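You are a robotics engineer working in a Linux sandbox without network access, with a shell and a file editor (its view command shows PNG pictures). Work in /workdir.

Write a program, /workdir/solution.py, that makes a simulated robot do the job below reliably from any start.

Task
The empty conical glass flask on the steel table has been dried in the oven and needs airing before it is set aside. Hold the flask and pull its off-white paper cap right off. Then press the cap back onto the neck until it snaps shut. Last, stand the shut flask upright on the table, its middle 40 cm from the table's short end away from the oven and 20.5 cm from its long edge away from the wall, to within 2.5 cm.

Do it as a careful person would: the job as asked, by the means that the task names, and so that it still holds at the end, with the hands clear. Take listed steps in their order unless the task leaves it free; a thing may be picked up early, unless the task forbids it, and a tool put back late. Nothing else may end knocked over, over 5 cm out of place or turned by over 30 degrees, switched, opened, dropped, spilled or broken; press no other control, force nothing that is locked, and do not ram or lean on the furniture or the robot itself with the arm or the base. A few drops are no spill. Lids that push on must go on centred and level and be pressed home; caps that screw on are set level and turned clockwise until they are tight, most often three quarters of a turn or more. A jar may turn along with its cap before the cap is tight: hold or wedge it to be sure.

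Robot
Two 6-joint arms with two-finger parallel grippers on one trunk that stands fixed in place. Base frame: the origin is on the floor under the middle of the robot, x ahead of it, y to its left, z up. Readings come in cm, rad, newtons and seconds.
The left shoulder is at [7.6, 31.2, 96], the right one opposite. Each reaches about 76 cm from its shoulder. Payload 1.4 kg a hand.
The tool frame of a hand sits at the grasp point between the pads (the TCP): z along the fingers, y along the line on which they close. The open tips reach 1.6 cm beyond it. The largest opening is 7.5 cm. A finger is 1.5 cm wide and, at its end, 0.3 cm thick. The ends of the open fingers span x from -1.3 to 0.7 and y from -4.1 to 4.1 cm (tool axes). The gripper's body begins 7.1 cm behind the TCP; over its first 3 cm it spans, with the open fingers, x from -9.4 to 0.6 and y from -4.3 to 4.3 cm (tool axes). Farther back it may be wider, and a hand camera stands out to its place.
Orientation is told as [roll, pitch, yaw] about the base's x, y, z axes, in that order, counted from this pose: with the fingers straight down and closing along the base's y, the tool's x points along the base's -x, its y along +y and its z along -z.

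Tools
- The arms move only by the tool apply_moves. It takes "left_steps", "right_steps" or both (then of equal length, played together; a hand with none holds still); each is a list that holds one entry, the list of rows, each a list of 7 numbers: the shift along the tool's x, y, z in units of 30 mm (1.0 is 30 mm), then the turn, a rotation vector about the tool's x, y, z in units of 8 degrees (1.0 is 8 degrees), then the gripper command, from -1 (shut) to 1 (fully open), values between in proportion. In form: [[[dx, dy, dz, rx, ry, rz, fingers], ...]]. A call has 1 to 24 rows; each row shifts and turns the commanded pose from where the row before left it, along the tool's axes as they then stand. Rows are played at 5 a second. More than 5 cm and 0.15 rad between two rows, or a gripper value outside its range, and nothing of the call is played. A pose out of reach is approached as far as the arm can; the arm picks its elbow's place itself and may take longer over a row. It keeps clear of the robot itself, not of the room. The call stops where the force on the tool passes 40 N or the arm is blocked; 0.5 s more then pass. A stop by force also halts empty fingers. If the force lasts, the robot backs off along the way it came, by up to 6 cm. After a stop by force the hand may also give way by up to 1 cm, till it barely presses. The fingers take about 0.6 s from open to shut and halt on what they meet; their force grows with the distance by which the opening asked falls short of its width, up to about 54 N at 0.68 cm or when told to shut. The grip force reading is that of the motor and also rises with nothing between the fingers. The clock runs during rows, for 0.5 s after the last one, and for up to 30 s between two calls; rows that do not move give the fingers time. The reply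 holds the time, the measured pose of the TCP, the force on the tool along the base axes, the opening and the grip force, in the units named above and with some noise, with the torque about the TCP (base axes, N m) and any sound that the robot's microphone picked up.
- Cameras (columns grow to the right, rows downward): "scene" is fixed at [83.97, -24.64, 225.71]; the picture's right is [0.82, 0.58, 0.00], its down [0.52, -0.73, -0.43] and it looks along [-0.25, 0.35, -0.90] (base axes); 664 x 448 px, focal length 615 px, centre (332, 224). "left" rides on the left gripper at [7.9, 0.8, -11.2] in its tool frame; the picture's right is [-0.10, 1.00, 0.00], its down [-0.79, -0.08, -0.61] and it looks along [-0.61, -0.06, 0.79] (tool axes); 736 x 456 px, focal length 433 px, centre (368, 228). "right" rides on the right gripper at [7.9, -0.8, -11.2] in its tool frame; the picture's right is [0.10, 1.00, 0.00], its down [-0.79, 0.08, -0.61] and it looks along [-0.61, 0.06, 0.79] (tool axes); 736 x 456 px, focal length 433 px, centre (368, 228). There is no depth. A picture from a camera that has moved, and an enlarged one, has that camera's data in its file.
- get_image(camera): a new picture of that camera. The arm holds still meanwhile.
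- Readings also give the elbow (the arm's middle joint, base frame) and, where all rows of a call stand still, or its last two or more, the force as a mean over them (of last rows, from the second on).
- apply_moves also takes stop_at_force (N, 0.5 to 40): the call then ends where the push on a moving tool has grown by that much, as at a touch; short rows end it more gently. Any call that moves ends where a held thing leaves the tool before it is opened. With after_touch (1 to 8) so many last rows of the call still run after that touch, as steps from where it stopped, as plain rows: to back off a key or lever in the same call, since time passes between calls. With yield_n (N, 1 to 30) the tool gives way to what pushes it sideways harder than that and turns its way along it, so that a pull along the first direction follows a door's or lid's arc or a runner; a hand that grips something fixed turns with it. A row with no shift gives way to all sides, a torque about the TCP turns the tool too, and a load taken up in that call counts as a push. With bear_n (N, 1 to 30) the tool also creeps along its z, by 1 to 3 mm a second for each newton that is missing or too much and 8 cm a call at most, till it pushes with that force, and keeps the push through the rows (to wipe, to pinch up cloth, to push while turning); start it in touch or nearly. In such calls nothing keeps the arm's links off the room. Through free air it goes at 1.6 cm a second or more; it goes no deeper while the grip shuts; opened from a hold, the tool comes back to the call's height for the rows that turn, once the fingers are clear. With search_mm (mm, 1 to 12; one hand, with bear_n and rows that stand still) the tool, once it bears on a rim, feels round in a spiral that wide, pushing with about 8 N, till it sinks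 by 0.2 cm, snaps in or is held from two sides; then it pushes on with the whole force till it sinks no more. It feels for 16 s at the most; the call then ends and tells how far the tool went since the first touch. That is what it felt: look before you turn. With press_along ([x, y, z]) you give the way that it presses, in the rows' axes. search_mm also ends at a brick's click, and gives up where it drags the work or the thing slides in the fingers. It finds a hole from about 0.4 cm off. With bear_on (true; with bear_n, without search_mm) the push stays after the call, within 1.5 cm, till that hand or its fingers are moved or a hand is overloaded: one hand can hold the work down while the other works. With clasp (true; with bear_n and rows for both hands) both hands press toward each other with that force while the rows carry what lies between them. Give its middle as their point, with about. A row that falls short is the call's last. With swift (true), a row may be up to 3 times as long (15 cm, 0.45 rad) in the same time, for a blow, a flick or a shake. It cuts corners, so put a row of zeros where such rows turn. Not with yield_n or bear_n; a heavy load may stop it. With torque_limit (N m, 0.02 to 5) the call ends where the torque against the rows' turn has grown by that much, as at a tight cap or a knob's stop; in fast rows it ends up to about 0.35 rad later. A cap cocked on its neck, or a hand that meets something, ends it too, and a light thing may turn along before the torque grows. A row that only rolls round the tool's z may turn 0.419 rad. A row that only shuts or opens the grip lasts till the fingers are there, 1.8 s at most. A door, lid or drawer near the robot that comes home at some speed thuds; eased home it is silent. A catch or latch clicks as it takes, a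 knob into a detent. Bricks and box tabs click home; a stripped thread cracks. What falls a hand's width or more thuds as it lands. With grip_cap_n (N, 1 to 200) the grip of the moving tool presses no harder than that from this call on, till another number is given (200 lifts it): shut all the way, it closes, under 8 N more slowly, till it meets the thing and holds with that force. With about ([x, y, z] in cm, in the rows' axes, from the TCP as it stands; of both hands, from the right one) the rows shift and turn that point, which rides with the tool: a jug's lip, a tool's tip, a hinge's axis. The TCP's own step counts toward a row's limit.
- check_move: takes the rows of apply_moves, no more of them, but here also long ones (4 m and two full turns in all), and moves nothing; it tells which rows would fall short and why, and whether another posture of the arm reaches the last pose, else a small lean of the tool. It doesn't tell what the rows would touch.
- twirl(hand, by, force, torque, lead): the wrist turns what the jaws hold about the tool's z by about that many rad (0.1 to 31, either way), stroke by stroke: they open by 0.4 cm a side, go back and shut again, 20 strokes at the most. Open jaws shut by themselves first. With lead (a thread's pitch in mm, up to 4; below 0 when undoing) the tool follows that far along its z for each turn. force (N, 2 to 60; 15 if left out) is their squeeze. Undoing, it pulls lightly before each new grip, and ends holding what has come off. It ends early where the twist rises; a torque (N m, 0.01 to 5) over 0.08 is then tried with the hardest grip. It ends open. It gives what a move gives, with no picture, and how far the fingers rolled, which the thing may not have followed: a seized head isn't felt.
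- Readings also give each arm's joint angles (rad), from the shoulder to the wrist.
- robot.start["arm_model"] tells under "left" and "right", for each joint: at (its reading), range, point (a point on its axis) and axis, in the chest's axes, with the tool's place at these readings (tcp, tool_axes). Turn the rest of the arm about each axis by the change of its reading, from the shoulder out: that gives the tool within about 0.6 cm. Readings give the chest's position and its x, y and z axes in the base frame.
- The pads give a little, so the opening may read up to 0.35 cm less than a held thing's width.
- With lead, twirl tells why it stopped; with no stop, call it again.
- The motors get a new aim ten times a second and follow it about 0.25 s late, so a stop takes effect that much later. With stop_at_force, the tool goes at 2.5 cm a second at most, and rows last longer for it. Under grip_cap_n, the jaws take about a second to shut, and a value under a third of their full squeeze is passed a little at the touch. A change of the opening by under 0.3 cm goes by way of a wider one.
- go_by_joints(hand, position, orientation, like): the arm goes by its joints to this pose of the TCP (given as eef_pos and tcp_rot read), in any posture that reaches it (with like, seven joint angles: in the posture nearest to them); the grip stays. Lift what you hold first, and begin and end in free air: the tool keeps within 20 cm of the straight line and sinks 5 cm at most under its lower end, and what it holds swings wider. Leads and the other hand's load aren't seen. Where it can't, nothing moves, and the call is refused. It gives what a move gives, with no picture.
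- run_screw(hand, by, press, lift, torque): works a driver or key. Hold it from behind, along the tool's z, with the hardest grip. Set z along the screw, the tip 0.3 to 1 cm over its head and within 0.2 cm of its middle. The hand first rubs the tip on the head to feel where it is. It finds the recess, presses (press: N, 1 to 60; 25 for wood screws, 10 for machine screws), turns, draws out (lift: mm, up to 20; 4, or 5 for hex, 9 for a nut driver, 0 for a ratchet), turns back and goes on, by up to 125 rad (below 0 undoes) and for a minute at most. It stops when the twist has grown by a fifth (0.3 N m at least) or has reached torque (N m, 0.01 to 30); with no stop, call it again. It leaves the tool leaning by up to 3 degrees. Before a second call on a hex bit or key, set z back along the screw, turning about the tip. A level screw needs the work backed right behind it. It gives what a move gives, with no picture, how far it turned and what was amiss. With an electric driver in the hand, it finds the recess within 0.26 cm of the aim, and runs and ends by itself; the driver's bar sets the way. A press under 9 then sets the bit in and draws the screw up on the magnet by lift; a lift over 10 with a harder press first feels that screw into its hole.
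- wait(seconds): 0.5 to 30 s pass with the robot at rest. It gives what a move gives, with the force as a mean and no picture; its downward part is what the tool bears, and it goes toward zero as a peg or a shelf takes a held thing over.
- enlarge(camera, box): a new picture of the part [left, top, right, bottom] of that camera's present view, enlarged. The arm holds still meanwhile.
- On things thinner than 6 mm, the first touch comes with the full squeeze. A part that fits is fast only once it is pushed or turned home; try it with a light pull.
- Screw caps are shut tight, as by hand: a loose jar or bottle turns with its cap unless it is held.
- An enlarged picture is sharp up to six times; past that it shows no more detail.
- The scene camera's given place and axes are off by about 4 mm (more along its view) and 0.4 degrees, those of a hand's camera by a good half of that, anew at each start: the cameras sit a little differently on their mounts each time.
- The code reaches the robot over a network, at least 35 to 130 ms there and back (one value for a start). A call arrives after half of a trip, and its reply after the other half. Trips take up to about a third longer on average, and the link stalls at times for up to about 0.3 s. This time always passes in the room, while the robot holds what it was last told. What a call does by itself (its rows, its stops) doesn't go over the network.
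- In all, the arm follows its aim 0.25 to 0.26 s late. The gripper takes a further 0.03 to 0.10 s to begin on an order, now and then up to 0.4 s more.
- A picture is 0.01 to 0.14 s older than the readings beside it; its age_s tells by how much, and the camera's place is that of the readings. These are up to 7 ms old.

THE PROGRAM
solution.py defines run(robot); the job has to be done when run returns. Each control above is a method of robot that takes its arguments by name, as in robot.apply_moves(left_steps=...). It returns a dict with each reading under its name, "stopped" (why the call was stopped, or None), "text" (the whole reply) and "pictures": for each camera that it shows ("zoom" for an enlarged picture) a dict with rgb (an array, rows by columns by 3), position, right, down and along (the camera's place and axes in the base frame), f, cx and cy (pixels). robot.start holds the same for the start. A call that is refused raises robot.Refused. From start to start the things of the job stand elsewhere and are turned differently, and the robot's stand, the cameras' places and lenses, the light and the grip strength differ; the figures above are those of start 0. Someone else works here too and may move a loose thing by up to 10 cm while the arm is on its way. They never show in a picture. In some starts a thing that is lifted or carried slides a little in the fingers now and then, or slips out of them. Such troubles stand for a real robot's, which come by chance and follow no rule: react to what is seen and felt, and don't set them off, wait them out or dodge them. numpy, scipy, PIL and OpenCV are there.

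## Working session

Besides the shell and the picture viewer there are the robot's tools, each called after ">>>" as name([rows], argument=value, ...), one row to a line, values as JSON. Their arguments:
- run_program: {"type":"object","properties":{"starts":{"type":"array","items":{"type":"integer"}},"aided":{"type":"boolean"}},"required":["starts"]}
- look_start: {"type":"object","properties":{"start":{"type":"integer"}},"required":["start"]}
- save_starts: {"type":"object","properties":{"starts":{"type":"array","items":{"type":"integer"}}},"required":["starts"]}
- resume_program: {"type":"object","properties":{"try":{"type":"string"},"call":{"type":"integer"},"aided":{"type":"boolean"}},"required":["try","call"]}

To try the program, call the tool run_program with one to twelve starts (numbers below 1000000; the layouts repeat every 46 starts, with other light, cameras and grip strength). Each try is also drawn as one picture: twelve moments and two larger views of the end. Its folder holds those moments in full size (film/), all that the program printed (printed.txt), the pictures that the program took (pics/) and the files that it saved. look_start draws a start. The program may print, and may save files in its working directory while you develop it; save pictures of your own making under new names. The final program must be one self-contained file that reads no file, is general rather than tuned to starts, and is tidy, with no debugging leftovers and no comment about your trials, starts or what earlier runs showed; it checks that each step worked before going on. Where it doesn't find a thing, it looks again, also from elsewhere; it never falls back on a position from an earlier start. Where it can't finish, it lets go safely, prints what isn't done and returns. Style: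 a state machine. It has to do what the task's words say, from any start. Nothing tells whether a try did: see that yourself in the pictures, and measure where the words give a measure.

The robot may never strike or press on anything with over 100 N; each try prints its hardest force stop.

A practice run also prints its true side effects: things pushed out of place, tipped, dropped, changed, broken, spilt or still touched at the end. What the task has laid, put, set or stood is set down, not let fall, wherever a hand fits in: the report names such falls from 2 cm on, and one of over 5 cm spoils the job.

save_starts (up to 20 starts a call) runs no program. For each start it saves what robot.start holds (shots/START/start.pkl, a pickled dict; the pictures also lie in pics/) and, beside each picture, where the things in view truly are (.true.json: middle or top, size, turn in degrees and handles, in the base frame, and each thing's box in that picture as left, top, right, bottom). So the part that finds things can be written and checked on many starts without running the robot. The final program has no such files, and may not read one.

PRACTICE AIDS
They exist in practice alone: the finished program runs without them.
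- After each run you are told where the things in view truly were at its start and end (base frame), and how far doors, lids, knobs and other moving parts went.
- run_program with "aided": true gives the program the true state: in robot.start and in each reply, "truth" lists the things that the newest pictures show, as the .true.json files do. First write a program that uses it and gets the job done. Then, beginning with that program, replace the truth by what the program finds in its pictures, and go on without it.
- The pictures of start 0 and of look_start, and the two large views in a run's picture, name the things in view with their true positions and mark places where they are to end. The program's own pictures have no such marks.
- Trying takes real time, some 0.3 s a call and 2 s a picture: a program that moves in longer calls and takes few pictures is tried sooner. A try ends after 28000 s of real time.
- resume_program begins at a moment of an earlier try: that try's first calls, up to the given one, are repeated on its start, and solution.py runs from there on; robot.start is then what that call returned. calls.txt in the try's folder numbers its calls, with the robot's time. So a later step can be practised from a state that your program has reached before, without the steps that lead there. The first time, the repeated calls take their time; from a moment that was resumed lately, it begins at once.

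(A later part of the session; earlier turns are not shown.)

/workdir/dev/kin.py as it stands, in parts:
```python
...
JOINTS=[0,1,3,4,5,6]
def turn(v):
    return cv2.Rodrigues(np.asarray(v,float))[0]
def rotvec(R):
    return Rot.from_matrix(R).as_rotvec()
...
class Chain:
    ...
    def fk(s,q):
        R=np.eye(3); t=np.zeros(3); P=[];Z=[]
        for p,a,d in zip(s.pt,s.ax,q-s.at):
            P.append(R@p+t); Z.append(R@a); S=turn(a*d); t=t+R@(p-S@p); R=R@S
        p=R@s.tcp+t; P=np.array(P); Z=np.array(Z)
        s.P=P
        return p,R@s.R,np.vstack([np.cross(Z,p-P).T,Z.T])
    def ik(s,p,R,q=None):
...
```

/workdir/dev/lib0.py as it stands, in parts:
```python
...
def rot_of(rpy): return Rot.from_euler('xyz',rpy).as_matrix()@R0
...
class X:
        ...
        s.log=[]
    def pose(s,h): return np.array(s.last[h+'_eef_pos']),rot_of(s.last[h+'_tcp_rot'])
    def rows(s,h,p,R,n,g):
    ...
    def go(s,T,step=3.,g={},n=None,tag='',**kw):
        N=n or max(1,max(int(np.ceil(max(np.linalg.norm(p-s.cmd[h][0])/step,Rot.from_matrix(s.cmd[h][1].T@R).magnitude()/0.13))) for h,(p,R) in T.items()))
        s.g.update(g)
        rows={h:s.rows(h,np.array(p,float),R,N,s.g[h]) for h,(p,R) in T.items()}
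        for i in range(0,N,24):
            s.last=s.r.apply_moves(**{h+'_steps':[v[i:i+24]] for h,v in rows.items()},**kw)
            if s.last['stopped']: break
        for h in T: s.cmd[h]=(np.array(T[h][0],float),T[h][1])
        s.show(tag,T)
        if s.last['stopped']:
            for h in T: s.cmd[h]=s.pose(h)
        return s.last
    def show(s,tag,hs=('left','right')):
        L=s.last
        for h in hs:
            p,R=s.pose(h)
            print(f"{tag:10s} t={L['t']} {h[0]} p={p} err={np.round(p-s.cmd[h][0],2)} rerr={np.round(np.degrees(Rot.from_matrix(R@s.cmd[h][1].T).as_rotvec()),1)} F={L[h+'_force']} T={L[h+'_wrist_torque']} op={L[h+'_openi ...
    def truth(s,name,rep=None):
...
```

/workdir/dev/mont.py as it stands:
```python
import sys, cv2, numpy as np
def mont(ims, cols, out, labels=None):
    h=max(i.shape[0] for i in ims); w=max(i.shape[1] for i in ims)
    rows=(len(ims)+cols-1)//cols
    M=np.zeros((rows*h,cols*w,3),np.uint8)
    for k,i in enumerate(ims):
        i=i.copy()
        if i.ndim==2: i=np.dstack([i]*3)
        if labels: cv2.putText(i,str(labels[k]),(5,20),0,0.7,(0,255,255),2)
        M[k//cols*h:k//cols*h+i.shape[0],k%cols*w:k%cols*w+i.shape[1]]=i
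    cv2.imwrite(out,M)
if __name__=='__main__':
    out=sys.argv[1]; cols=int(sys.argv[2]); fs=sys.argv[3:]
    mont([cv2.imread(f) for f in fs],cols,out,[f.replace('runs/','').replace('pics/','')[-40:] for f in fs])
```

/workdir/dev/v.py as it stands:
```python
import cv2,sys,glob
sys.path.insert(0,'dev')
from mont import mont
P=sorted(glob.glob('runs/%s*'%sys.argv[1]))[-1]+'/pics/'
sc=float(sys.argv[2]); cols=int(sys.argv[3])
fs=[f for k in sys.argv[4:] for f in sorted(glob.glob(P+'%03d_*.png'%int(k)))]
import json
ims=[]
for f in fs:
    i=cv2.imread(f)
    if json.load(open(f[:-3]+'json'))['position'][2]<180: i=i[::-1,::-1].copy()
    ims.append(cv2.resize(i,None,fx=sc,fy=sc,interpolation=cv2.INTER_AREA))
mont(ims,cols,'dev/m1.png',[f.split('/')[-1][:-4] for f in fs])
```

>>> run_program(starts=[40], aided=true)

```text
start 40: the program ran to its end; ended at 49 s after 67 calls; force stops 0; side effects: clean flask is still touched; picture: runs/007_start40/film.png
truly, at the start (base frame, cm): conical flask middle [56.4, -0.1, 97.1], turned 94.0 degrees; prep table top top [77.4, -25.0, 90.0], turned -90.0 degrees; petri dish middle [65.0, 25.0, 90.7], turned 90.0 degrees; paper cover middle [56.4, -0.1, 102.7], turned 94.0 degrees; lab oven heat dial middle [57.4, -68.0, 97.2], turned to -0.0 degrees (shut 0.0, open 270.0)
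truly, at the end (base frame, cm): conical flask middle [56.9, 0.2, 97.1], turned 96.0 degrees; prep table top top [77.4, -25.0, 90.0], turned -90.0 degrees; paper cover middle [56.5, -0.4, 106.0], turned 89.0 degrees; petri dish middle [65.0, 25.0, 90.7], turned 90.0 degrees; sample box lid middle [86.5, 0.0, 94.1], turned 90.0 degrees; sample box middle [86.5, 0.0, 92.3], turned 90.0 degrees
truly, parts that move: lab oven heat dial turns from 0 (shut) to 270 (open) degrees: -0 at the start, -0 to -0 on the way, -0 at the end; lab oven door turns from 0 (shut) to 110 (open) degrees: 0 at the start, 0 to 0 on the way, 0 at the end
```

```bash
cd /workdir; d=$(ls -d runs/* | tail -1); grep -v '^$' $d/printed.txt | sed "s/ err=.*F=/ F=/; s/  */ /g; s/[][(),']//g" | cut -c1-220 | tail -n +9; ls $d/pics | grep png | tr '\n' ' ' | sed 's/.png//g'; ls $d
```

```text
pre1 t=7.0 l p= 55.77 8.32 104.97 F=-1.2 -0.5 0.4 T=0.09 -0.11 0.03 op=7.52 ff=0.0 
pre1 t=7.0 r p=55.75 -8.48 98.52 F=-4.6 0.4 -1.0 T=-0.1 -0.01 -0.04 op=7.52 ff=0.1 
pre2 t=7.8 l p= 55.75 8.32 105.3  F=1.6 1.3 0.6 T=0.03 0.04 0.04 op=7.52 ff=0.0 
pre2 t=7.8 r p=55.72 -8.58 98.62 F=-7.1 0.5 -1.5 T=-0.04 -0.02 -0.06 op=7.52 ff=0.1 
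 TRUTH conic 56.4 -0.1 97.1 0 94.0 paper 56.4 -0.1 102.7 0 94.0
 TRUTH conic 56.4 -0.1 97.1 0 94.0 paper 56.4 -0.1 102.7 0 94.0
in0 t=9.9 r p=56.02 -0.68 97.89 F=-6.7 -1.3 -0.4 T=-0.01 0.0 0.05 op=7.52 ff=0.0 
in1 t=10.7 r p=56.53 -0.49 97.86 F=-7.4 -2.3 -1.6 T=0.07 0.0 0.06 op=7.52 ff=0.0 
in2 t=11.6 r p=56.52 -0.53 97.7  F=2.1 -0.6 1.2 T=0.04 0.11 0.02 op=7.52 ff=0.1 
grip t=13.0 r p=56.42 -0.58 97.22 F=-4.6 -1.3 -0.8 T=0.05 -0.02 0.01 op=6.32 ff=24.9 
 TRUTH conic 57.0 -0.1 97.1 0 95.0 paper 57.0 -0.1 102.7 0 95.0
 TRUTH conic 57.0 -0.1 97.1 0 95.0 paper 57.0 -0.1 102.7 0 95.0
in0 t=15.1 l p= 55.97 0.36 104.27 F=-0.4 0.6 0.0 T=0.01 0.07 -0.05 op=7.52 ff=0.0 
in1 t=15.9 l p= 56.44 0.39 104.47 F=-2.0 0.8 0.8 T=0.01 0.05 -0.06 op=7.52 ff=0.1 
in2 t=16.8 l p= 56.51 0.37 104.12 F=-6.6 1.1 -1.4 T=-0.08 -0.12 -0.06 op=7.52 ff=0.1 
 TRUTH conic 57.0 -0.1 97.1 0 95.0 paper 57.0 -0.1 102.7 0 95.0
 TRUTH conic 57.0 -0.1 97.1 0 95.0 paper 57.0 -0.1 102.7 0 95.0
grip t=19.1 l p= 56.84 0.46 104.14 F=2.0 0.0 1.6 T=0.03 0.04 0.06 op=4.71 ff=24.5 
 TRUTH conic 56.9 0.0 97.1 0 96.0 paper 56.9 0.0 102.7 0 96.0
 TRUTH conic 56.9 0.0 97.1 0 96.0 paper 56.9 0.0 102.7 0 96.0
pull t=20.5 l p= 56.79 0.47 104.19 F=-7.4 1.0 -3.6 T=-0.09 -0.21 -0.01 op=4.71 ff=24.6 
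 TRUTH conic 56.8 0.1 97.1 0 96.0 paper 56.8 0.0 102.8 1 96.0
pull t=21.8 l p= 56.82 0.52 104.59 F=-4.0 0.1 -3.4 T=0.01 -0.14 0.04 op=4.71 ff=24.3 heard pop
 TRUTH conic 56.8 0.1 97.1 1 96.0 paper 56.9 0.1 103.1 1 96.0
lift0 t=25.0 l p= 56.72 0.37 112.49 F=7.5 -2.0 1.6 T=0.0 0.01 0.09 op=4.71 ff=24.3 
lift1 t=26.1 l p= 56.92 0.38 110.61 F=11.5 -2.5 3.2 T=0.04 0.14 0.02 op=4.71 ff=24.5 
lift2 t=27.3 l p= 56.87 0.37 111.79 F=13.3 -2.5 3.9 T=-0.02 0.09 -0.05 op=4.71 ff=24.4 
 TRUTH conic 56.9 0.1 97.1 0 96.0 paper 56.9 -0.2 110.2 0 96.0
 TRUTH conic 56.9 0.1 97.1 0 96.0 paper 56.9 -0.2 110.2 0 96.0
back0 t=29.3 l p= 56.88 0.44 108.59 F=9.3 -2.0 3.7 T=0.01 0.09 0.0 op=4.71 ff=24.0 
push t=30.4 l p= 56.87 0.5 108.24 F=7.2 -1.1 2.6 T=0.01 0.07 -0.01 op=4.71 ff=24.3 
 TRUTH conic 56.9 0.1 97.1 0 96.0 paper 56.8 -0.1 106.8 0 96.0
push t=31.5 l p= 56.86 0.46 108.2  F=6.8 -1.5 3.3 T=0.1 0.1 0.04 op=4.71 ff=24.5 
 TRUTH conic 56.9 0.1 97.1 0 96.0 paper 56.8 -0.2 106.8 1 95.0
push t=32.7 l p= 56.76 0.44 108.18 F=7.8 -2.0 4.7 T=0.06 0.14 0.03 op=4.7 ff=24.5 
 TRUTH conic 56.9 0.1 97.1 0 96.0 paper 56.8 -0.2 106.8 2 95.0
push t=33.8 l p= 56.76 0.48 108.15 F=10.8 -2.1 6.3 T=0.06 0.18 0.05 op=4.7 ff=24.6 
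 TRUTH conic 56.9 0.1 97.1 0 96.0 paper 56.7 -0.2 106.8 3 94.0
push t=35.0 l p= 56.67 0.4 108.07 F=6.7 -0.9 5.7 T=0.02 0.14 -0.01 op=4.7 ff=23.5 
 TRUTH conic 56.9 0.1 97.1 0 96.0 paper 56.7 -0.2 106.7 3 94.0
push t=36.2 l p= 56.67 0.21 107.89 F=6.7 -0.7 5.7 T=-0.02 0.14 0.02 op=4.68 ff=21.6 
 TRUTH conic 56.9 0.1 97.1 0 96.0 paper 56.6 -0.4 106.6 5 92.0
push t=37.9 l p= 56.69 0.18 107.71 F=5.6 -0.4 5.0 T=0.0 0.07 -0.07 op=4.64 ff=24.5 
 TRUTH conic 56.9 0.1 97.1 0 96.0 paper 56.6 -0.4 106.5 7 91.0
push t=39.0 l p= 56.71 0.22 107.69 F=9.3 -2.9 8.0 T=0.01 0.18 -0.01 op=4.63 ff=24.1 
 TRUTH conic 56.9 0.1 97.1 0 96.0 paper 56.6 -0.4 106.5 8 91.0
push t=40.2 l p= 56.65 0.21 107.61 F=7.5 -1.5 8.6 T=0.05 0.23 -0.07 op=4.6 ff=23.3 
 TRUTH conic 56.9 0.1 97.1 0 96.0 paper 56.6 -0.4 106.5 9 91.0
push t=41.4 l p= 56.6 0.2 107.55 F=1.9 -1.0 7.5 T=0.01 0.21 -0.07 op=4.6 ff=23.8 
 TRUTH conic 56.9 0.1 97.1 0 96.0 paper 56.6 -0.4 106.5 10 90.0
push t=42.6 l p= 56.55 0.17 107.53 F=3.9 -1.2 8.7 T=0.02 0.2 -0.06 op=4.6 ff=23.7 
 TRUTH conic 56.9 0.1 97.1 0 96.0 paper 56.5 -0.4 106.5 11 90.0
push t=43.8 l p= 56.61 0.13 107.06 F=4.6 -1.0 8.1 T=0.02 0.07 -0.03 op=4.6 ff=22.8 
 TRUTH conic 56.9 0.1 97.1 0 96.0 paper 56.6 -0.4 106.1 15 90.0
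push t=44.9 l p=5.6530e+01 8.0000e-02 1.0696e+02 F=5.9 -2.4 9.5 T=0.02 0.1 -0.03 op=4.6 ff=23.1 
 TRUTH conic 56.9 0.1 97.1 0 96.0 paper 56.5 -0.5 106.0 17 89.0
push t=46.1 l p=5.6500e+01 7.0000e-02 1.0688e+02 F=4.0 -1.8 11.1 T=-0.03 0.1 -0.02 op=4.6 ff=22.8 
 TRUTH conic 56.9 0.1 97.1 0 96.0 paper 56.5 -0.5 106.0 18 89.0
open t=47.3 l p= 55.87 0.6 100.48 F=-1.0 -0.8 0.9 T=-0.07 -0.15 -0.07 op=7.49 ff=0.0 
 TRUTH conic 56.9 0.2 97.1 0 96.0 paper 56.5 -0.5 106.0 18 89.0
out0 t=48.8 l p= 55.54 8.39 104.98 F=-12.8 -1.9 -2.1 T=-0.01 -0.04 -0.01 op=7.49 ff=0.3 
 TRUTH conic 56.9 0.2 97.1 0 96.0 paper 56.5 -0.4 106.0 17 89.0
000_left 000_right 000_scene 003_left 004_right 009_left 010_right 016_right 017_left 022_right 023_left 025_right 026_left 027_zoom 029_left 031_left 037_right 038_left 039_zoom 042_left 044_left 047_left 049_left 051_left 053_left 056_left 058_left 060_left 062_left 064_left 067_left 069_left 071_left 073_right 076_left calls.txt
film
film.png
log.pkl
pics
printed.txt
solution.py
```

```bash
cd /workdir; python3 dev/v.py 007 0.8 3 10 16 17 26 27 37 38 44 71
```

```text
(no output)
```

View /workdir/dev/m1.png

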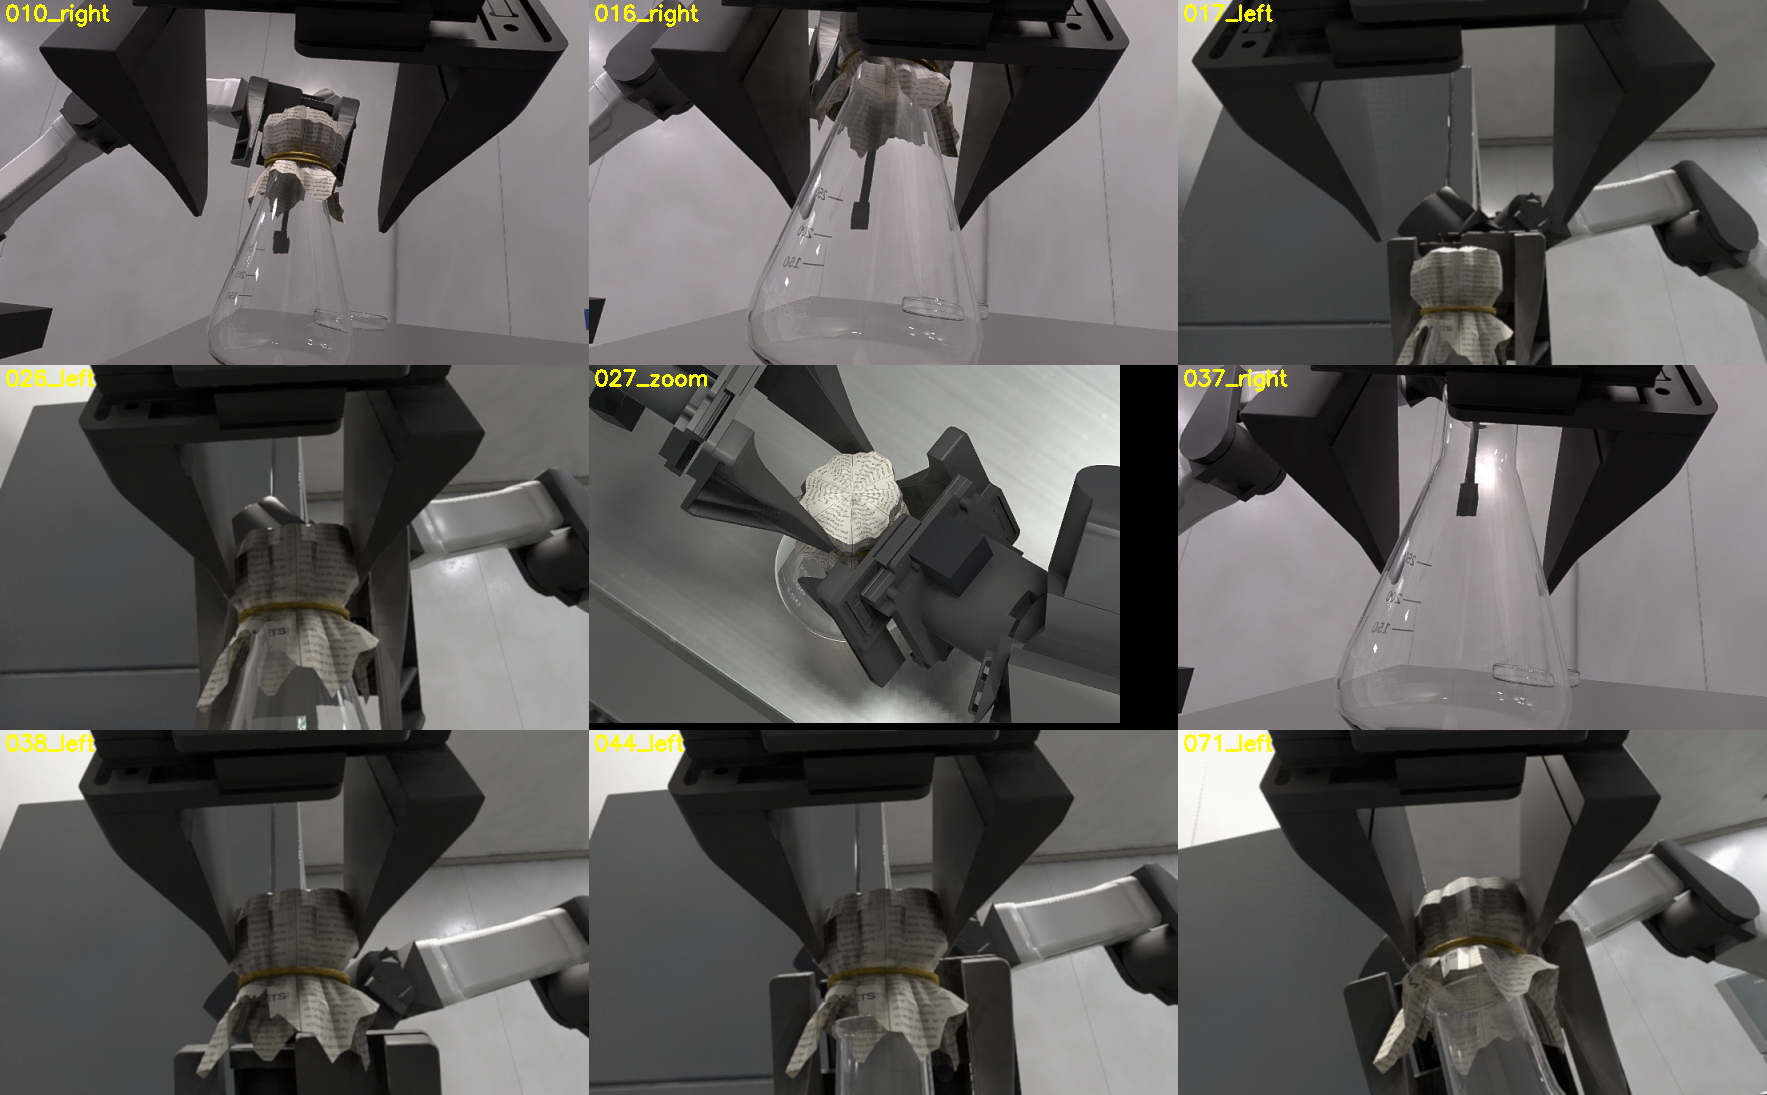

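```bash
cd /workdir; cat > dev/t2.py <<'E'
import pickle,sys,glob; sys.path.insert(0,'dev')
from kin import *; from lib0 import *
np.set_printoptions(precision=2,suppress=True,linewidth=200)
L=pickle.load(open(glob.glob('runs/%s*/log.pkl'%sys.argv[1])[0],'rb')); st=L[0][2]
import matplotlib; matplotlib.use('Agg'); import matplotlib.pyplot as plt
fig,A=plt.subplots(6,2,figsize=(18,14))
for hi,h in enumerate(('left','right')):
    C=Chain(st,h); p=np.array(st[h+'_eef_pos']); R=rot_of(st[h+'_tcp_rot']); E=[];TA=[];Q=[];PE=[]
    for n,kw,r in L[1:]:
        if n!='apply_moves': continue
        for row in kw.get(h+'_steps',[[]])[0]:
            p=p+R@np.array(row[:3])*3; R=R@turn(np.radians(row[3:6])*8)
        q=np.array(r[h+'_joint angles'])[JOINTS]; a,B,J=C.fk(q); qc,e=C.ik(p,R,q); J[:3]/=100
        PE.append(np.r_[a-r[h+'_eef_pos'],np.degrees(rotvec(B@rot_of(r[h+'_tcp_rot']).T))])
        E.append(qc-q); TA.append(-J.T@np.r_[r[h+'_force'],r[h+'_wrist_torque']]); Q.append(q)
    E=np.array(E);TA=np.array(TA);Q=np.array(Q); print('fk err',np.mean(PE,0),np.std(PE,0))
    for j in range(6):
        k=np.polyfit(E[:,j],TA[:,j],1); print(h,j,k,np.std(TA[:,j]-np.polyval(k,E[:,j])))
        A[j,hi].plot(E[:,j],'.-'); A[j,hi].plot(TA[:,j]/[80,80,80,10,10,10][j],'.-'); A[j,hi].bar(np.arange(1,len(Q)),np.clip(np.diff(Q[:,j]),-.02,.02),color='g',alpha=.4); A[j,hi].grid()
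plt.tight_layout();plt.savefig('dev/m1.png',dpi=80)
E
python3 dev/t2.py 007
```

```text
Traceback (most recent call last):
  File "/workdir/dev/t2.py", line 5, in <module>
    import matplotlib; matplotlib.use('Agg'); import matplotlib.pyplot as plt
    ^^^^^^^^^^^^^^^^^
ModuleNotFoundError: No module named 'matplotlib'
```

View /workdir/dev/m1.png

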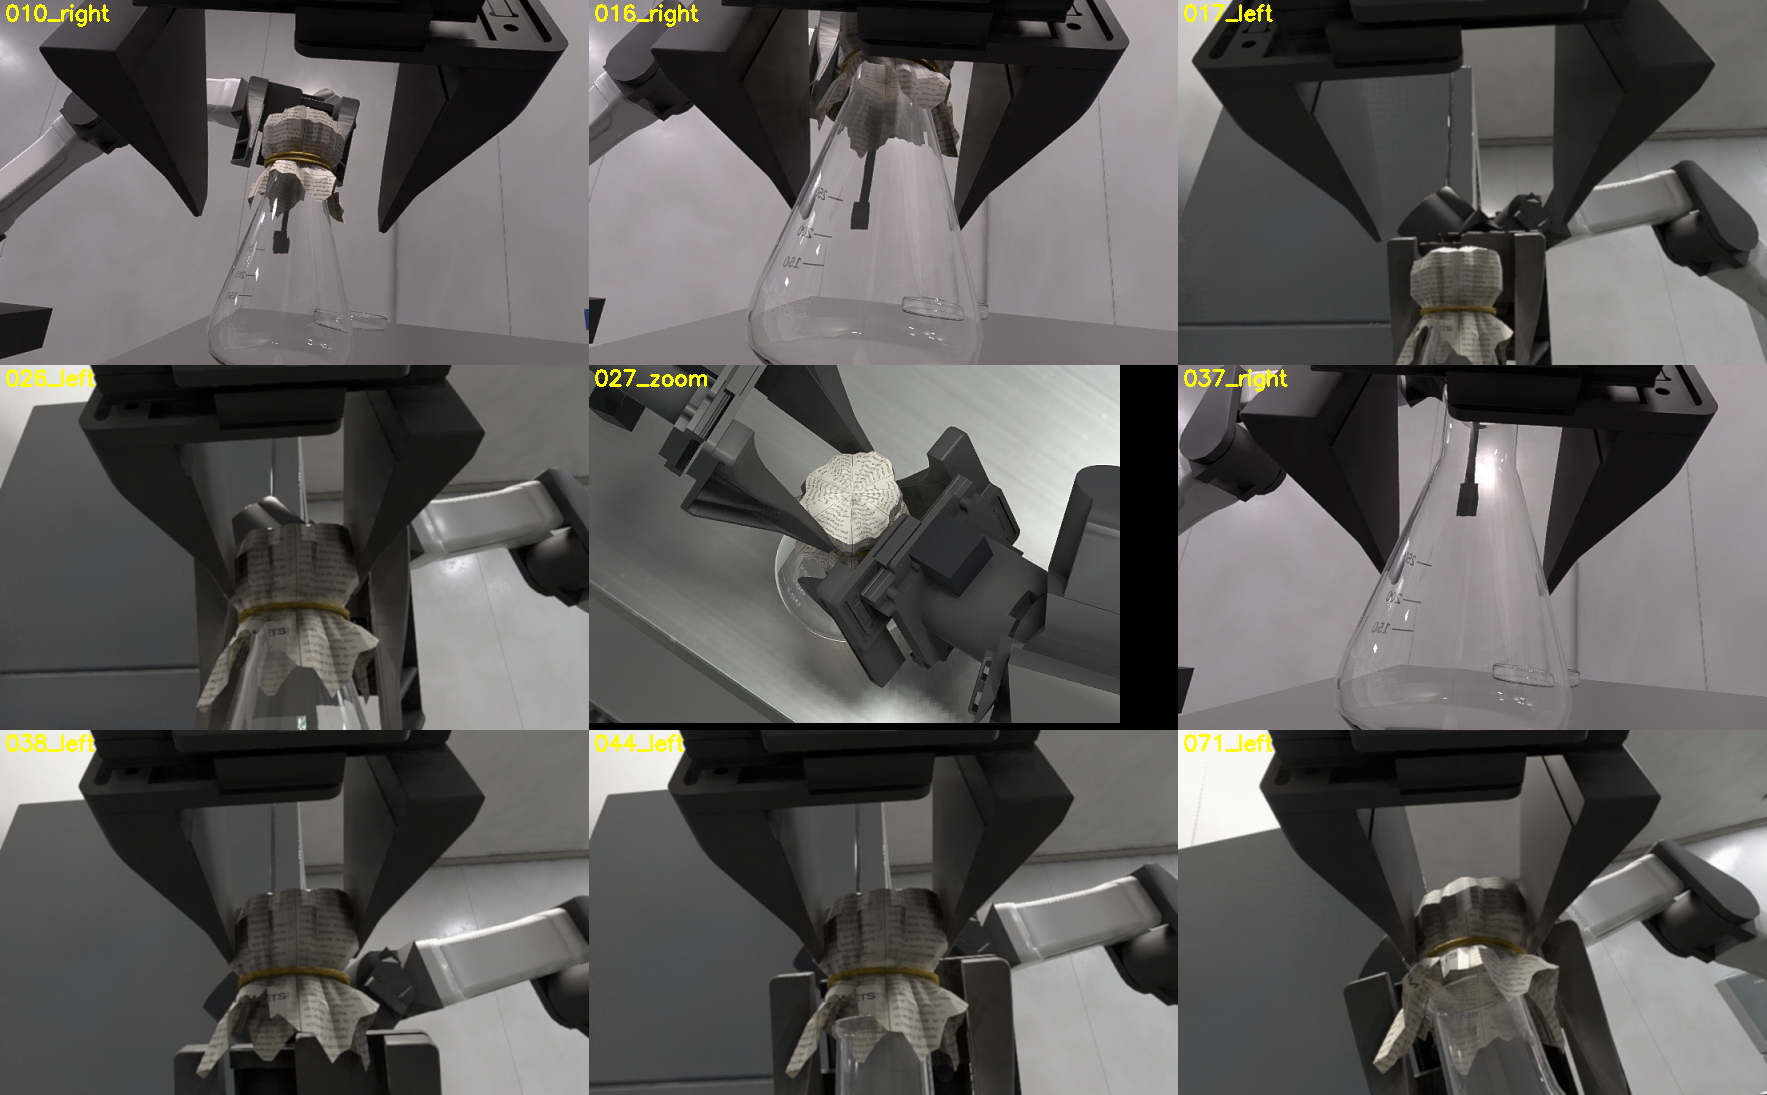

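```bash
cd /workdir; cat > dev/t2.py <<'E'
import pickle,sys,glob; sys.path.insert(0,'dev')
from kin import *; from lib0 import *
np.set_printoptions(precision=2,suppress=True,linewidth=200)
L=pickle.load(open(glob.glob('runs/%s*/log.pkl'%sys.argv[1])[0],'rb')); st=L[0][2]
for hi,h in enumerate(('left','right')):
    C=Chain(st,h); p=np.array(st[h+'_eef_pos']); R=rot_of(st[h+'_tcp_rot']); E=[];TA=[];Q=[];PE=[]
    for n,kw,r in L[1:]:
        if n!='apply_moves' or h+'_steps' not in kw: continue
        for row in kw.get(h+'_steps',[[]])[0]:
            p=p+R@np.array(row[:3])*3; R=R@turn(np.radians(row[3:6])*8)
        q=np.array(r[h+'_joint angles'])[JOINTS]; a,B,J=C.fk(q); qc,e=C.ik(p,R,q); J[:3]/=100
        PE.append(np.r_[a-r[h+'_eef_pos'],np.degrees(rotvec(B@rot_of(r[h+'_tcp_rot']).T))])
        E.append(qc-q); TA.append(-J.T@np.r_[r[h+'_force'],r[h+'_wrist_torque']]); Q.append(q)
        I=lambda v:' '.join('%d'%round(k) for k in v)
        print(r['t'],'e',I(E[-1]*1000),'| tau',I(TA[-1]/[80,80,80,10,10,10]*1000),'| dq',I(1000*(Q[-1]-Q[max(-2,-len(Q))])),'|',(p-a).round(1))
    E=np.array(E);TA=np.array(TA);Q=np.array(Q); print('fk err',np.mean(PE,0),np.std(PE,0))
    for j in range(6):
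        k=np.polyfit(E[:,j],TA[:,j],1); print(h,j,k,np.std(TA[:,j]-np.polyval(k,E[:,j])).round(2))
E
python3 dev/t2.py 007
```

```text
1.4 e 3 3 -2 2 0 -1 | tau -3 -10 -25 -146 6 -4 | dq 0 0 0 0 0 0 | [-0.  -0.1 -0.1]
4.5 e 7 13 1 -11 -2 -2 | tau -11 0 -20 -132 43 -30 | dq 131 -155 213 -964 -808 -498 | [ 0.2 -0.4 -0.5]
6.2 e 6 19 -24 29 -8 -17 | tau -7 -3 -8 -47 13 -14 | dq 5 417 -386 121 -475 -289 | [-0.1 -0.4 -0.3]
7.0 e 5 17 -27 27 -8 -12 | tau -6 5 1 -2 11 5 | dq 0 0 -2 21 -5 -14 | [-0.1 -0.3 -0.1]
7.8 e 2 19 -24 24 -10 -10 | tau 13 2 4 19 -24 3 | dq 2 2 -17 15 0 -2 | [ 0.  -0.2 -0.2]
15.1 e 2 13 -14 -6 3 8 | tau 2 0 -2 -13 8 -7 | dq 152 37 45 -345 105 288 | [ 0.3 -0.2 -0.1]
15.9 e 1 15 -7 -5 5 7 | tau -3 7 0 -20 36 -12 | dq 0 1 -9 -14 14 7 | [ 0.2 -0.1 -0.5]
16.8 e 2 12 -9 6 0 6 | tau -18 -1 -14 -80 85 -16 | dq 0 2 11 -11 7 2 | [ 0.  -0.1 -0.4]
19.1 e 4 12 -9 16 -12 6 | tau 8 8 10 37 -23 4 | dq -2 0 0 -10 12 0 | [-0.3 -0.3 -0.4]
20.5 e 4 12 -35 32 -14 7 | tau -21 -14 -24 -107 75 -12 | dq 0 2 -9 17 2 -2 | [-0.2 -0.3  0.4]
21.8 e 4 8 -37 26 -17 11 | tau -14 -18 -19 -73 24 -5 | dq 0 7 -36 41 3 -4 | [-0.3 -0.3  0.7]
25.0 e 2 16 -22 13 -7 2 | tau 16 -5 7 107 -94 30 | dq 0 139 -561 392 -16 14 | [-0.1 -0.2 -0.2]
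26.1 e 2 -14 0 -10 1 1 | tau 27 -1 16 162 -126 36 | dq 0 -19 102 -47 4 -5 | [-0.1 -0.1  0.9]
27.3 e 0 -20 12 -7 4 -2 | tau 33 -1 19 193 -143 50 | dq 2 -19 1 -19 5 0 | [-0.2  0.1  0.7]
29.3 e 1 -17 1 1 6 -4 | tau 22 9 23 145 -95 32 | dq -2 -80 276 -190 0 0 | [-0.2  0.   0.8]
30.4 e 3 -9 -3 7 5 -4 | tau 19 6 17 107 -78 25 | dq -2 -16 47 -40 0 0 | [-0.2 -0.1  0.5]
31.5 e 1 -6 11 6 8 -6 | tau 16 11 20 106 -75 20 | dq 2 -10 26 -32 -3 2 | [-0.1  0.1 -0.2]
32.7 e 1 6 7 19 12 -6 | tau 17 18 28 131 -76 21 | dq 0 -18 42 -45 -4 0 | [-0.   0.1 -0.9]
33.8 e 3 8 21 15 19 -4 | tau 27 24 38 177 -112 30 | dq -2 -7 23 -28 -7 -2 | [-0.   0.  -1.5]
35.0 e 1 15 25 22 22 -4 | tau 19 27 32 128 -57 18 | dq 2 -12 31 -37 -3 0 | [ 0.   0.2 -2.2]
36.2 e -2 17 29 39 31 -7 | tau 21 28 32 127 -62 17 | dq 2 -5 30 -47 -9 2 | [ 0.   0.4 -2.7]
37.9 e -2 29 10 81 33 -9 | tau 17 25 29 112 -48 21 | dq 0 -16 52 -72 -2 2 | [-0.1  0.4 -3.2]
39.0 e 0 28 37 59 36 0 | tau 16 39 47 181 -82 27 | dq -2 -2 6 -7 -3 -9 | [-0.2  0.4 -3.9]
40.2 e 0 36 36 75 41 2 | tau 18 45 47 161 -56 17 | dq 0 -10 33 -45 -6 -2 | [-0.2  0.4 -4.5]
41.4 e 0 44 36 88 42 1 | tau 0 46 36 99 21 -6 | dq 0 -11 31 -42 -1 0 | [-0.2  0.5 -5.2]
42.6 e -1 51 42 92 41 1 | tau 6 51 44 134 -7 5 | dq 0 -9 25 -33 1 0 | [-0.3  0.5 -5.8]
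43.8 e -3 48 48 101 44 8 | tau 11 48 44 144 -27 21 | dq 2 2 24 -37 -3 -7 | [-0.5  0.7 -6. ]
44.9 e -3 54 48 116 48 10 | tau 7 55 53 173 -39 25 | dq 0 -8 30 -43 -4 -2 | [-0.5  0.7 -6.6]
46.1 e -3 57 58 120 53 10 | tau 3 69 59 180 -7 19 | dq 0 -4 19 -33 -5 0 | [-0.6  0.8 -7.2]
47.3 e -3 8 2 19 9 4 | tau -10 9 5 19 32 11 | dq 0 49 56 101 44 6 | [-0.   0.3 -0.8]
48.8 e -4 24 -28 27 -4 -13 | tau -46 1 -26 -180 131 -53 | dq -152 -5 -266 612 -115 -267 | [ 0.3  0.2 -0.4]
fk err [-0.    0.02  0.    0.   -0.02  0.01] [0.02 0.03 0.04 0.03 0.06 0.06]
left 0 [-18.2    0.48] 1.34
left 1 [68.15  0.11] 1.15
left 2 [66.85  0.82] 0.91
left 3 [11.62  0.21] 1.0
left 4 [-7.45 -0.15] 0.62
left 5 [2.31 0.09] 0.21
1.4 e -4 7 -15 7 0 -1 | tau 1 -8 -23 -139 -9 4 | dq 0 0 0 0 0 0 | [ 0.2 -0.1  0.1]
4.5 e 1 6 12 -14 -9 2 | tau 1 5 1 -16 3 -18 | dq 110 -133 428 -1209 -794 -510 | [-0.1  0.2 -0.5]
6.2 e 1 6 7 -10 -14 5 | tau -28 -5 -26 -172 66 -44 | dq 35 468 -592 504 -353 -485 | [-0.1  0.2 -0.3]
7.0 e -2 10 -4 -2 -15 6 | tau -14 -5 -13 -80 20 -20 | dq 0 0 0 -3 -7 3 | [ 0.   0.1 -0.2]
7.8 e -2 12 -5 -5 -13 10 | tau -21 -7 -20 -121 40 -31 | dq -2 0 -7 10 -2 -2 | [ 0.1  0.1 -0.3]
9.9 e 3 20 -23 2 11 2 | tau -17 -1 -16 -105 71 -27 | dq 147 42 14 -309 72 290 | [ 0.4  0.2 -0.4]
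10.7 e 2 14 -3 -9 8 0 | tau -14 -9 -22 -131 66 -30 | dq 5 18 -41 26 26 -12 | [ 0.2  0.1 -0.7]
11.6 e 0 8 13 -17 3 -3 | tau 11 7 8 31 -12 0 | dq 0 0 5 -3 0 0 | [ 0.1 -0.  -0.8]
13.0 e 2 5 3 -12 5 -1 | tau -9 -4 -13 -77 41 -18 | dq -2 3 10 -5 -2 -2 | [ 0.1  0.1 -0.3]
fk err [-0.    0.03 -0.01  0.03  0.01  0.01] [0.02 0.03 0.03 0.03 0.04 0.04]
right 0 [-77.94  -0.78] 0.92
right 1 [-15.21  -0.09] 0.42
right 2 [42.65 -1.05] 0.71
right 3 [-45.65  -1.21] 0.49
right 4 [5.4  0.33] 0.31
right 5 [-23.63  -0.15] 0.11
```

```bash
cd /workdir; python3 - <<'E'
import cv2,sys,numpy as np
sys.path.insert(0,'dev')
from mont import mont
ims=[]
for f,box in(('runs/007_start40/pics/010_right.png',(200,110,530,456)),('runs/005_start2/pics/013_left.png',(200,60,530,406)),('runs/007_start40/pics/044_left.png',(220,110,550,456))):
    i=cv2.imread(f)[::-1,::-1][box[1]:box[3],box[0]:box[2]].copy()
    g=cv2.GaussianBlur(i.astype(np.float32).mean(2),(0,0),0.8)
    m=np.hypot(cv2.Sobel(g,cv2.CV_32F,1,0),cv2.Sobel(g,cv2.CV_32F,0,1))/8
    ims.append((cv2.resize(i,None,fx=1.7,fy=1.7,interpolation=cv2.INTER_CUBIC),cv2.resize(np.clip(m*70,0,255).astype(np.uint8),None,fx=1.7,fy=1.7)))
mont([a for a,b in ims]+[b for a,b in ims],3,'dev/m1.png')
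E
```

```text
(no output)
```

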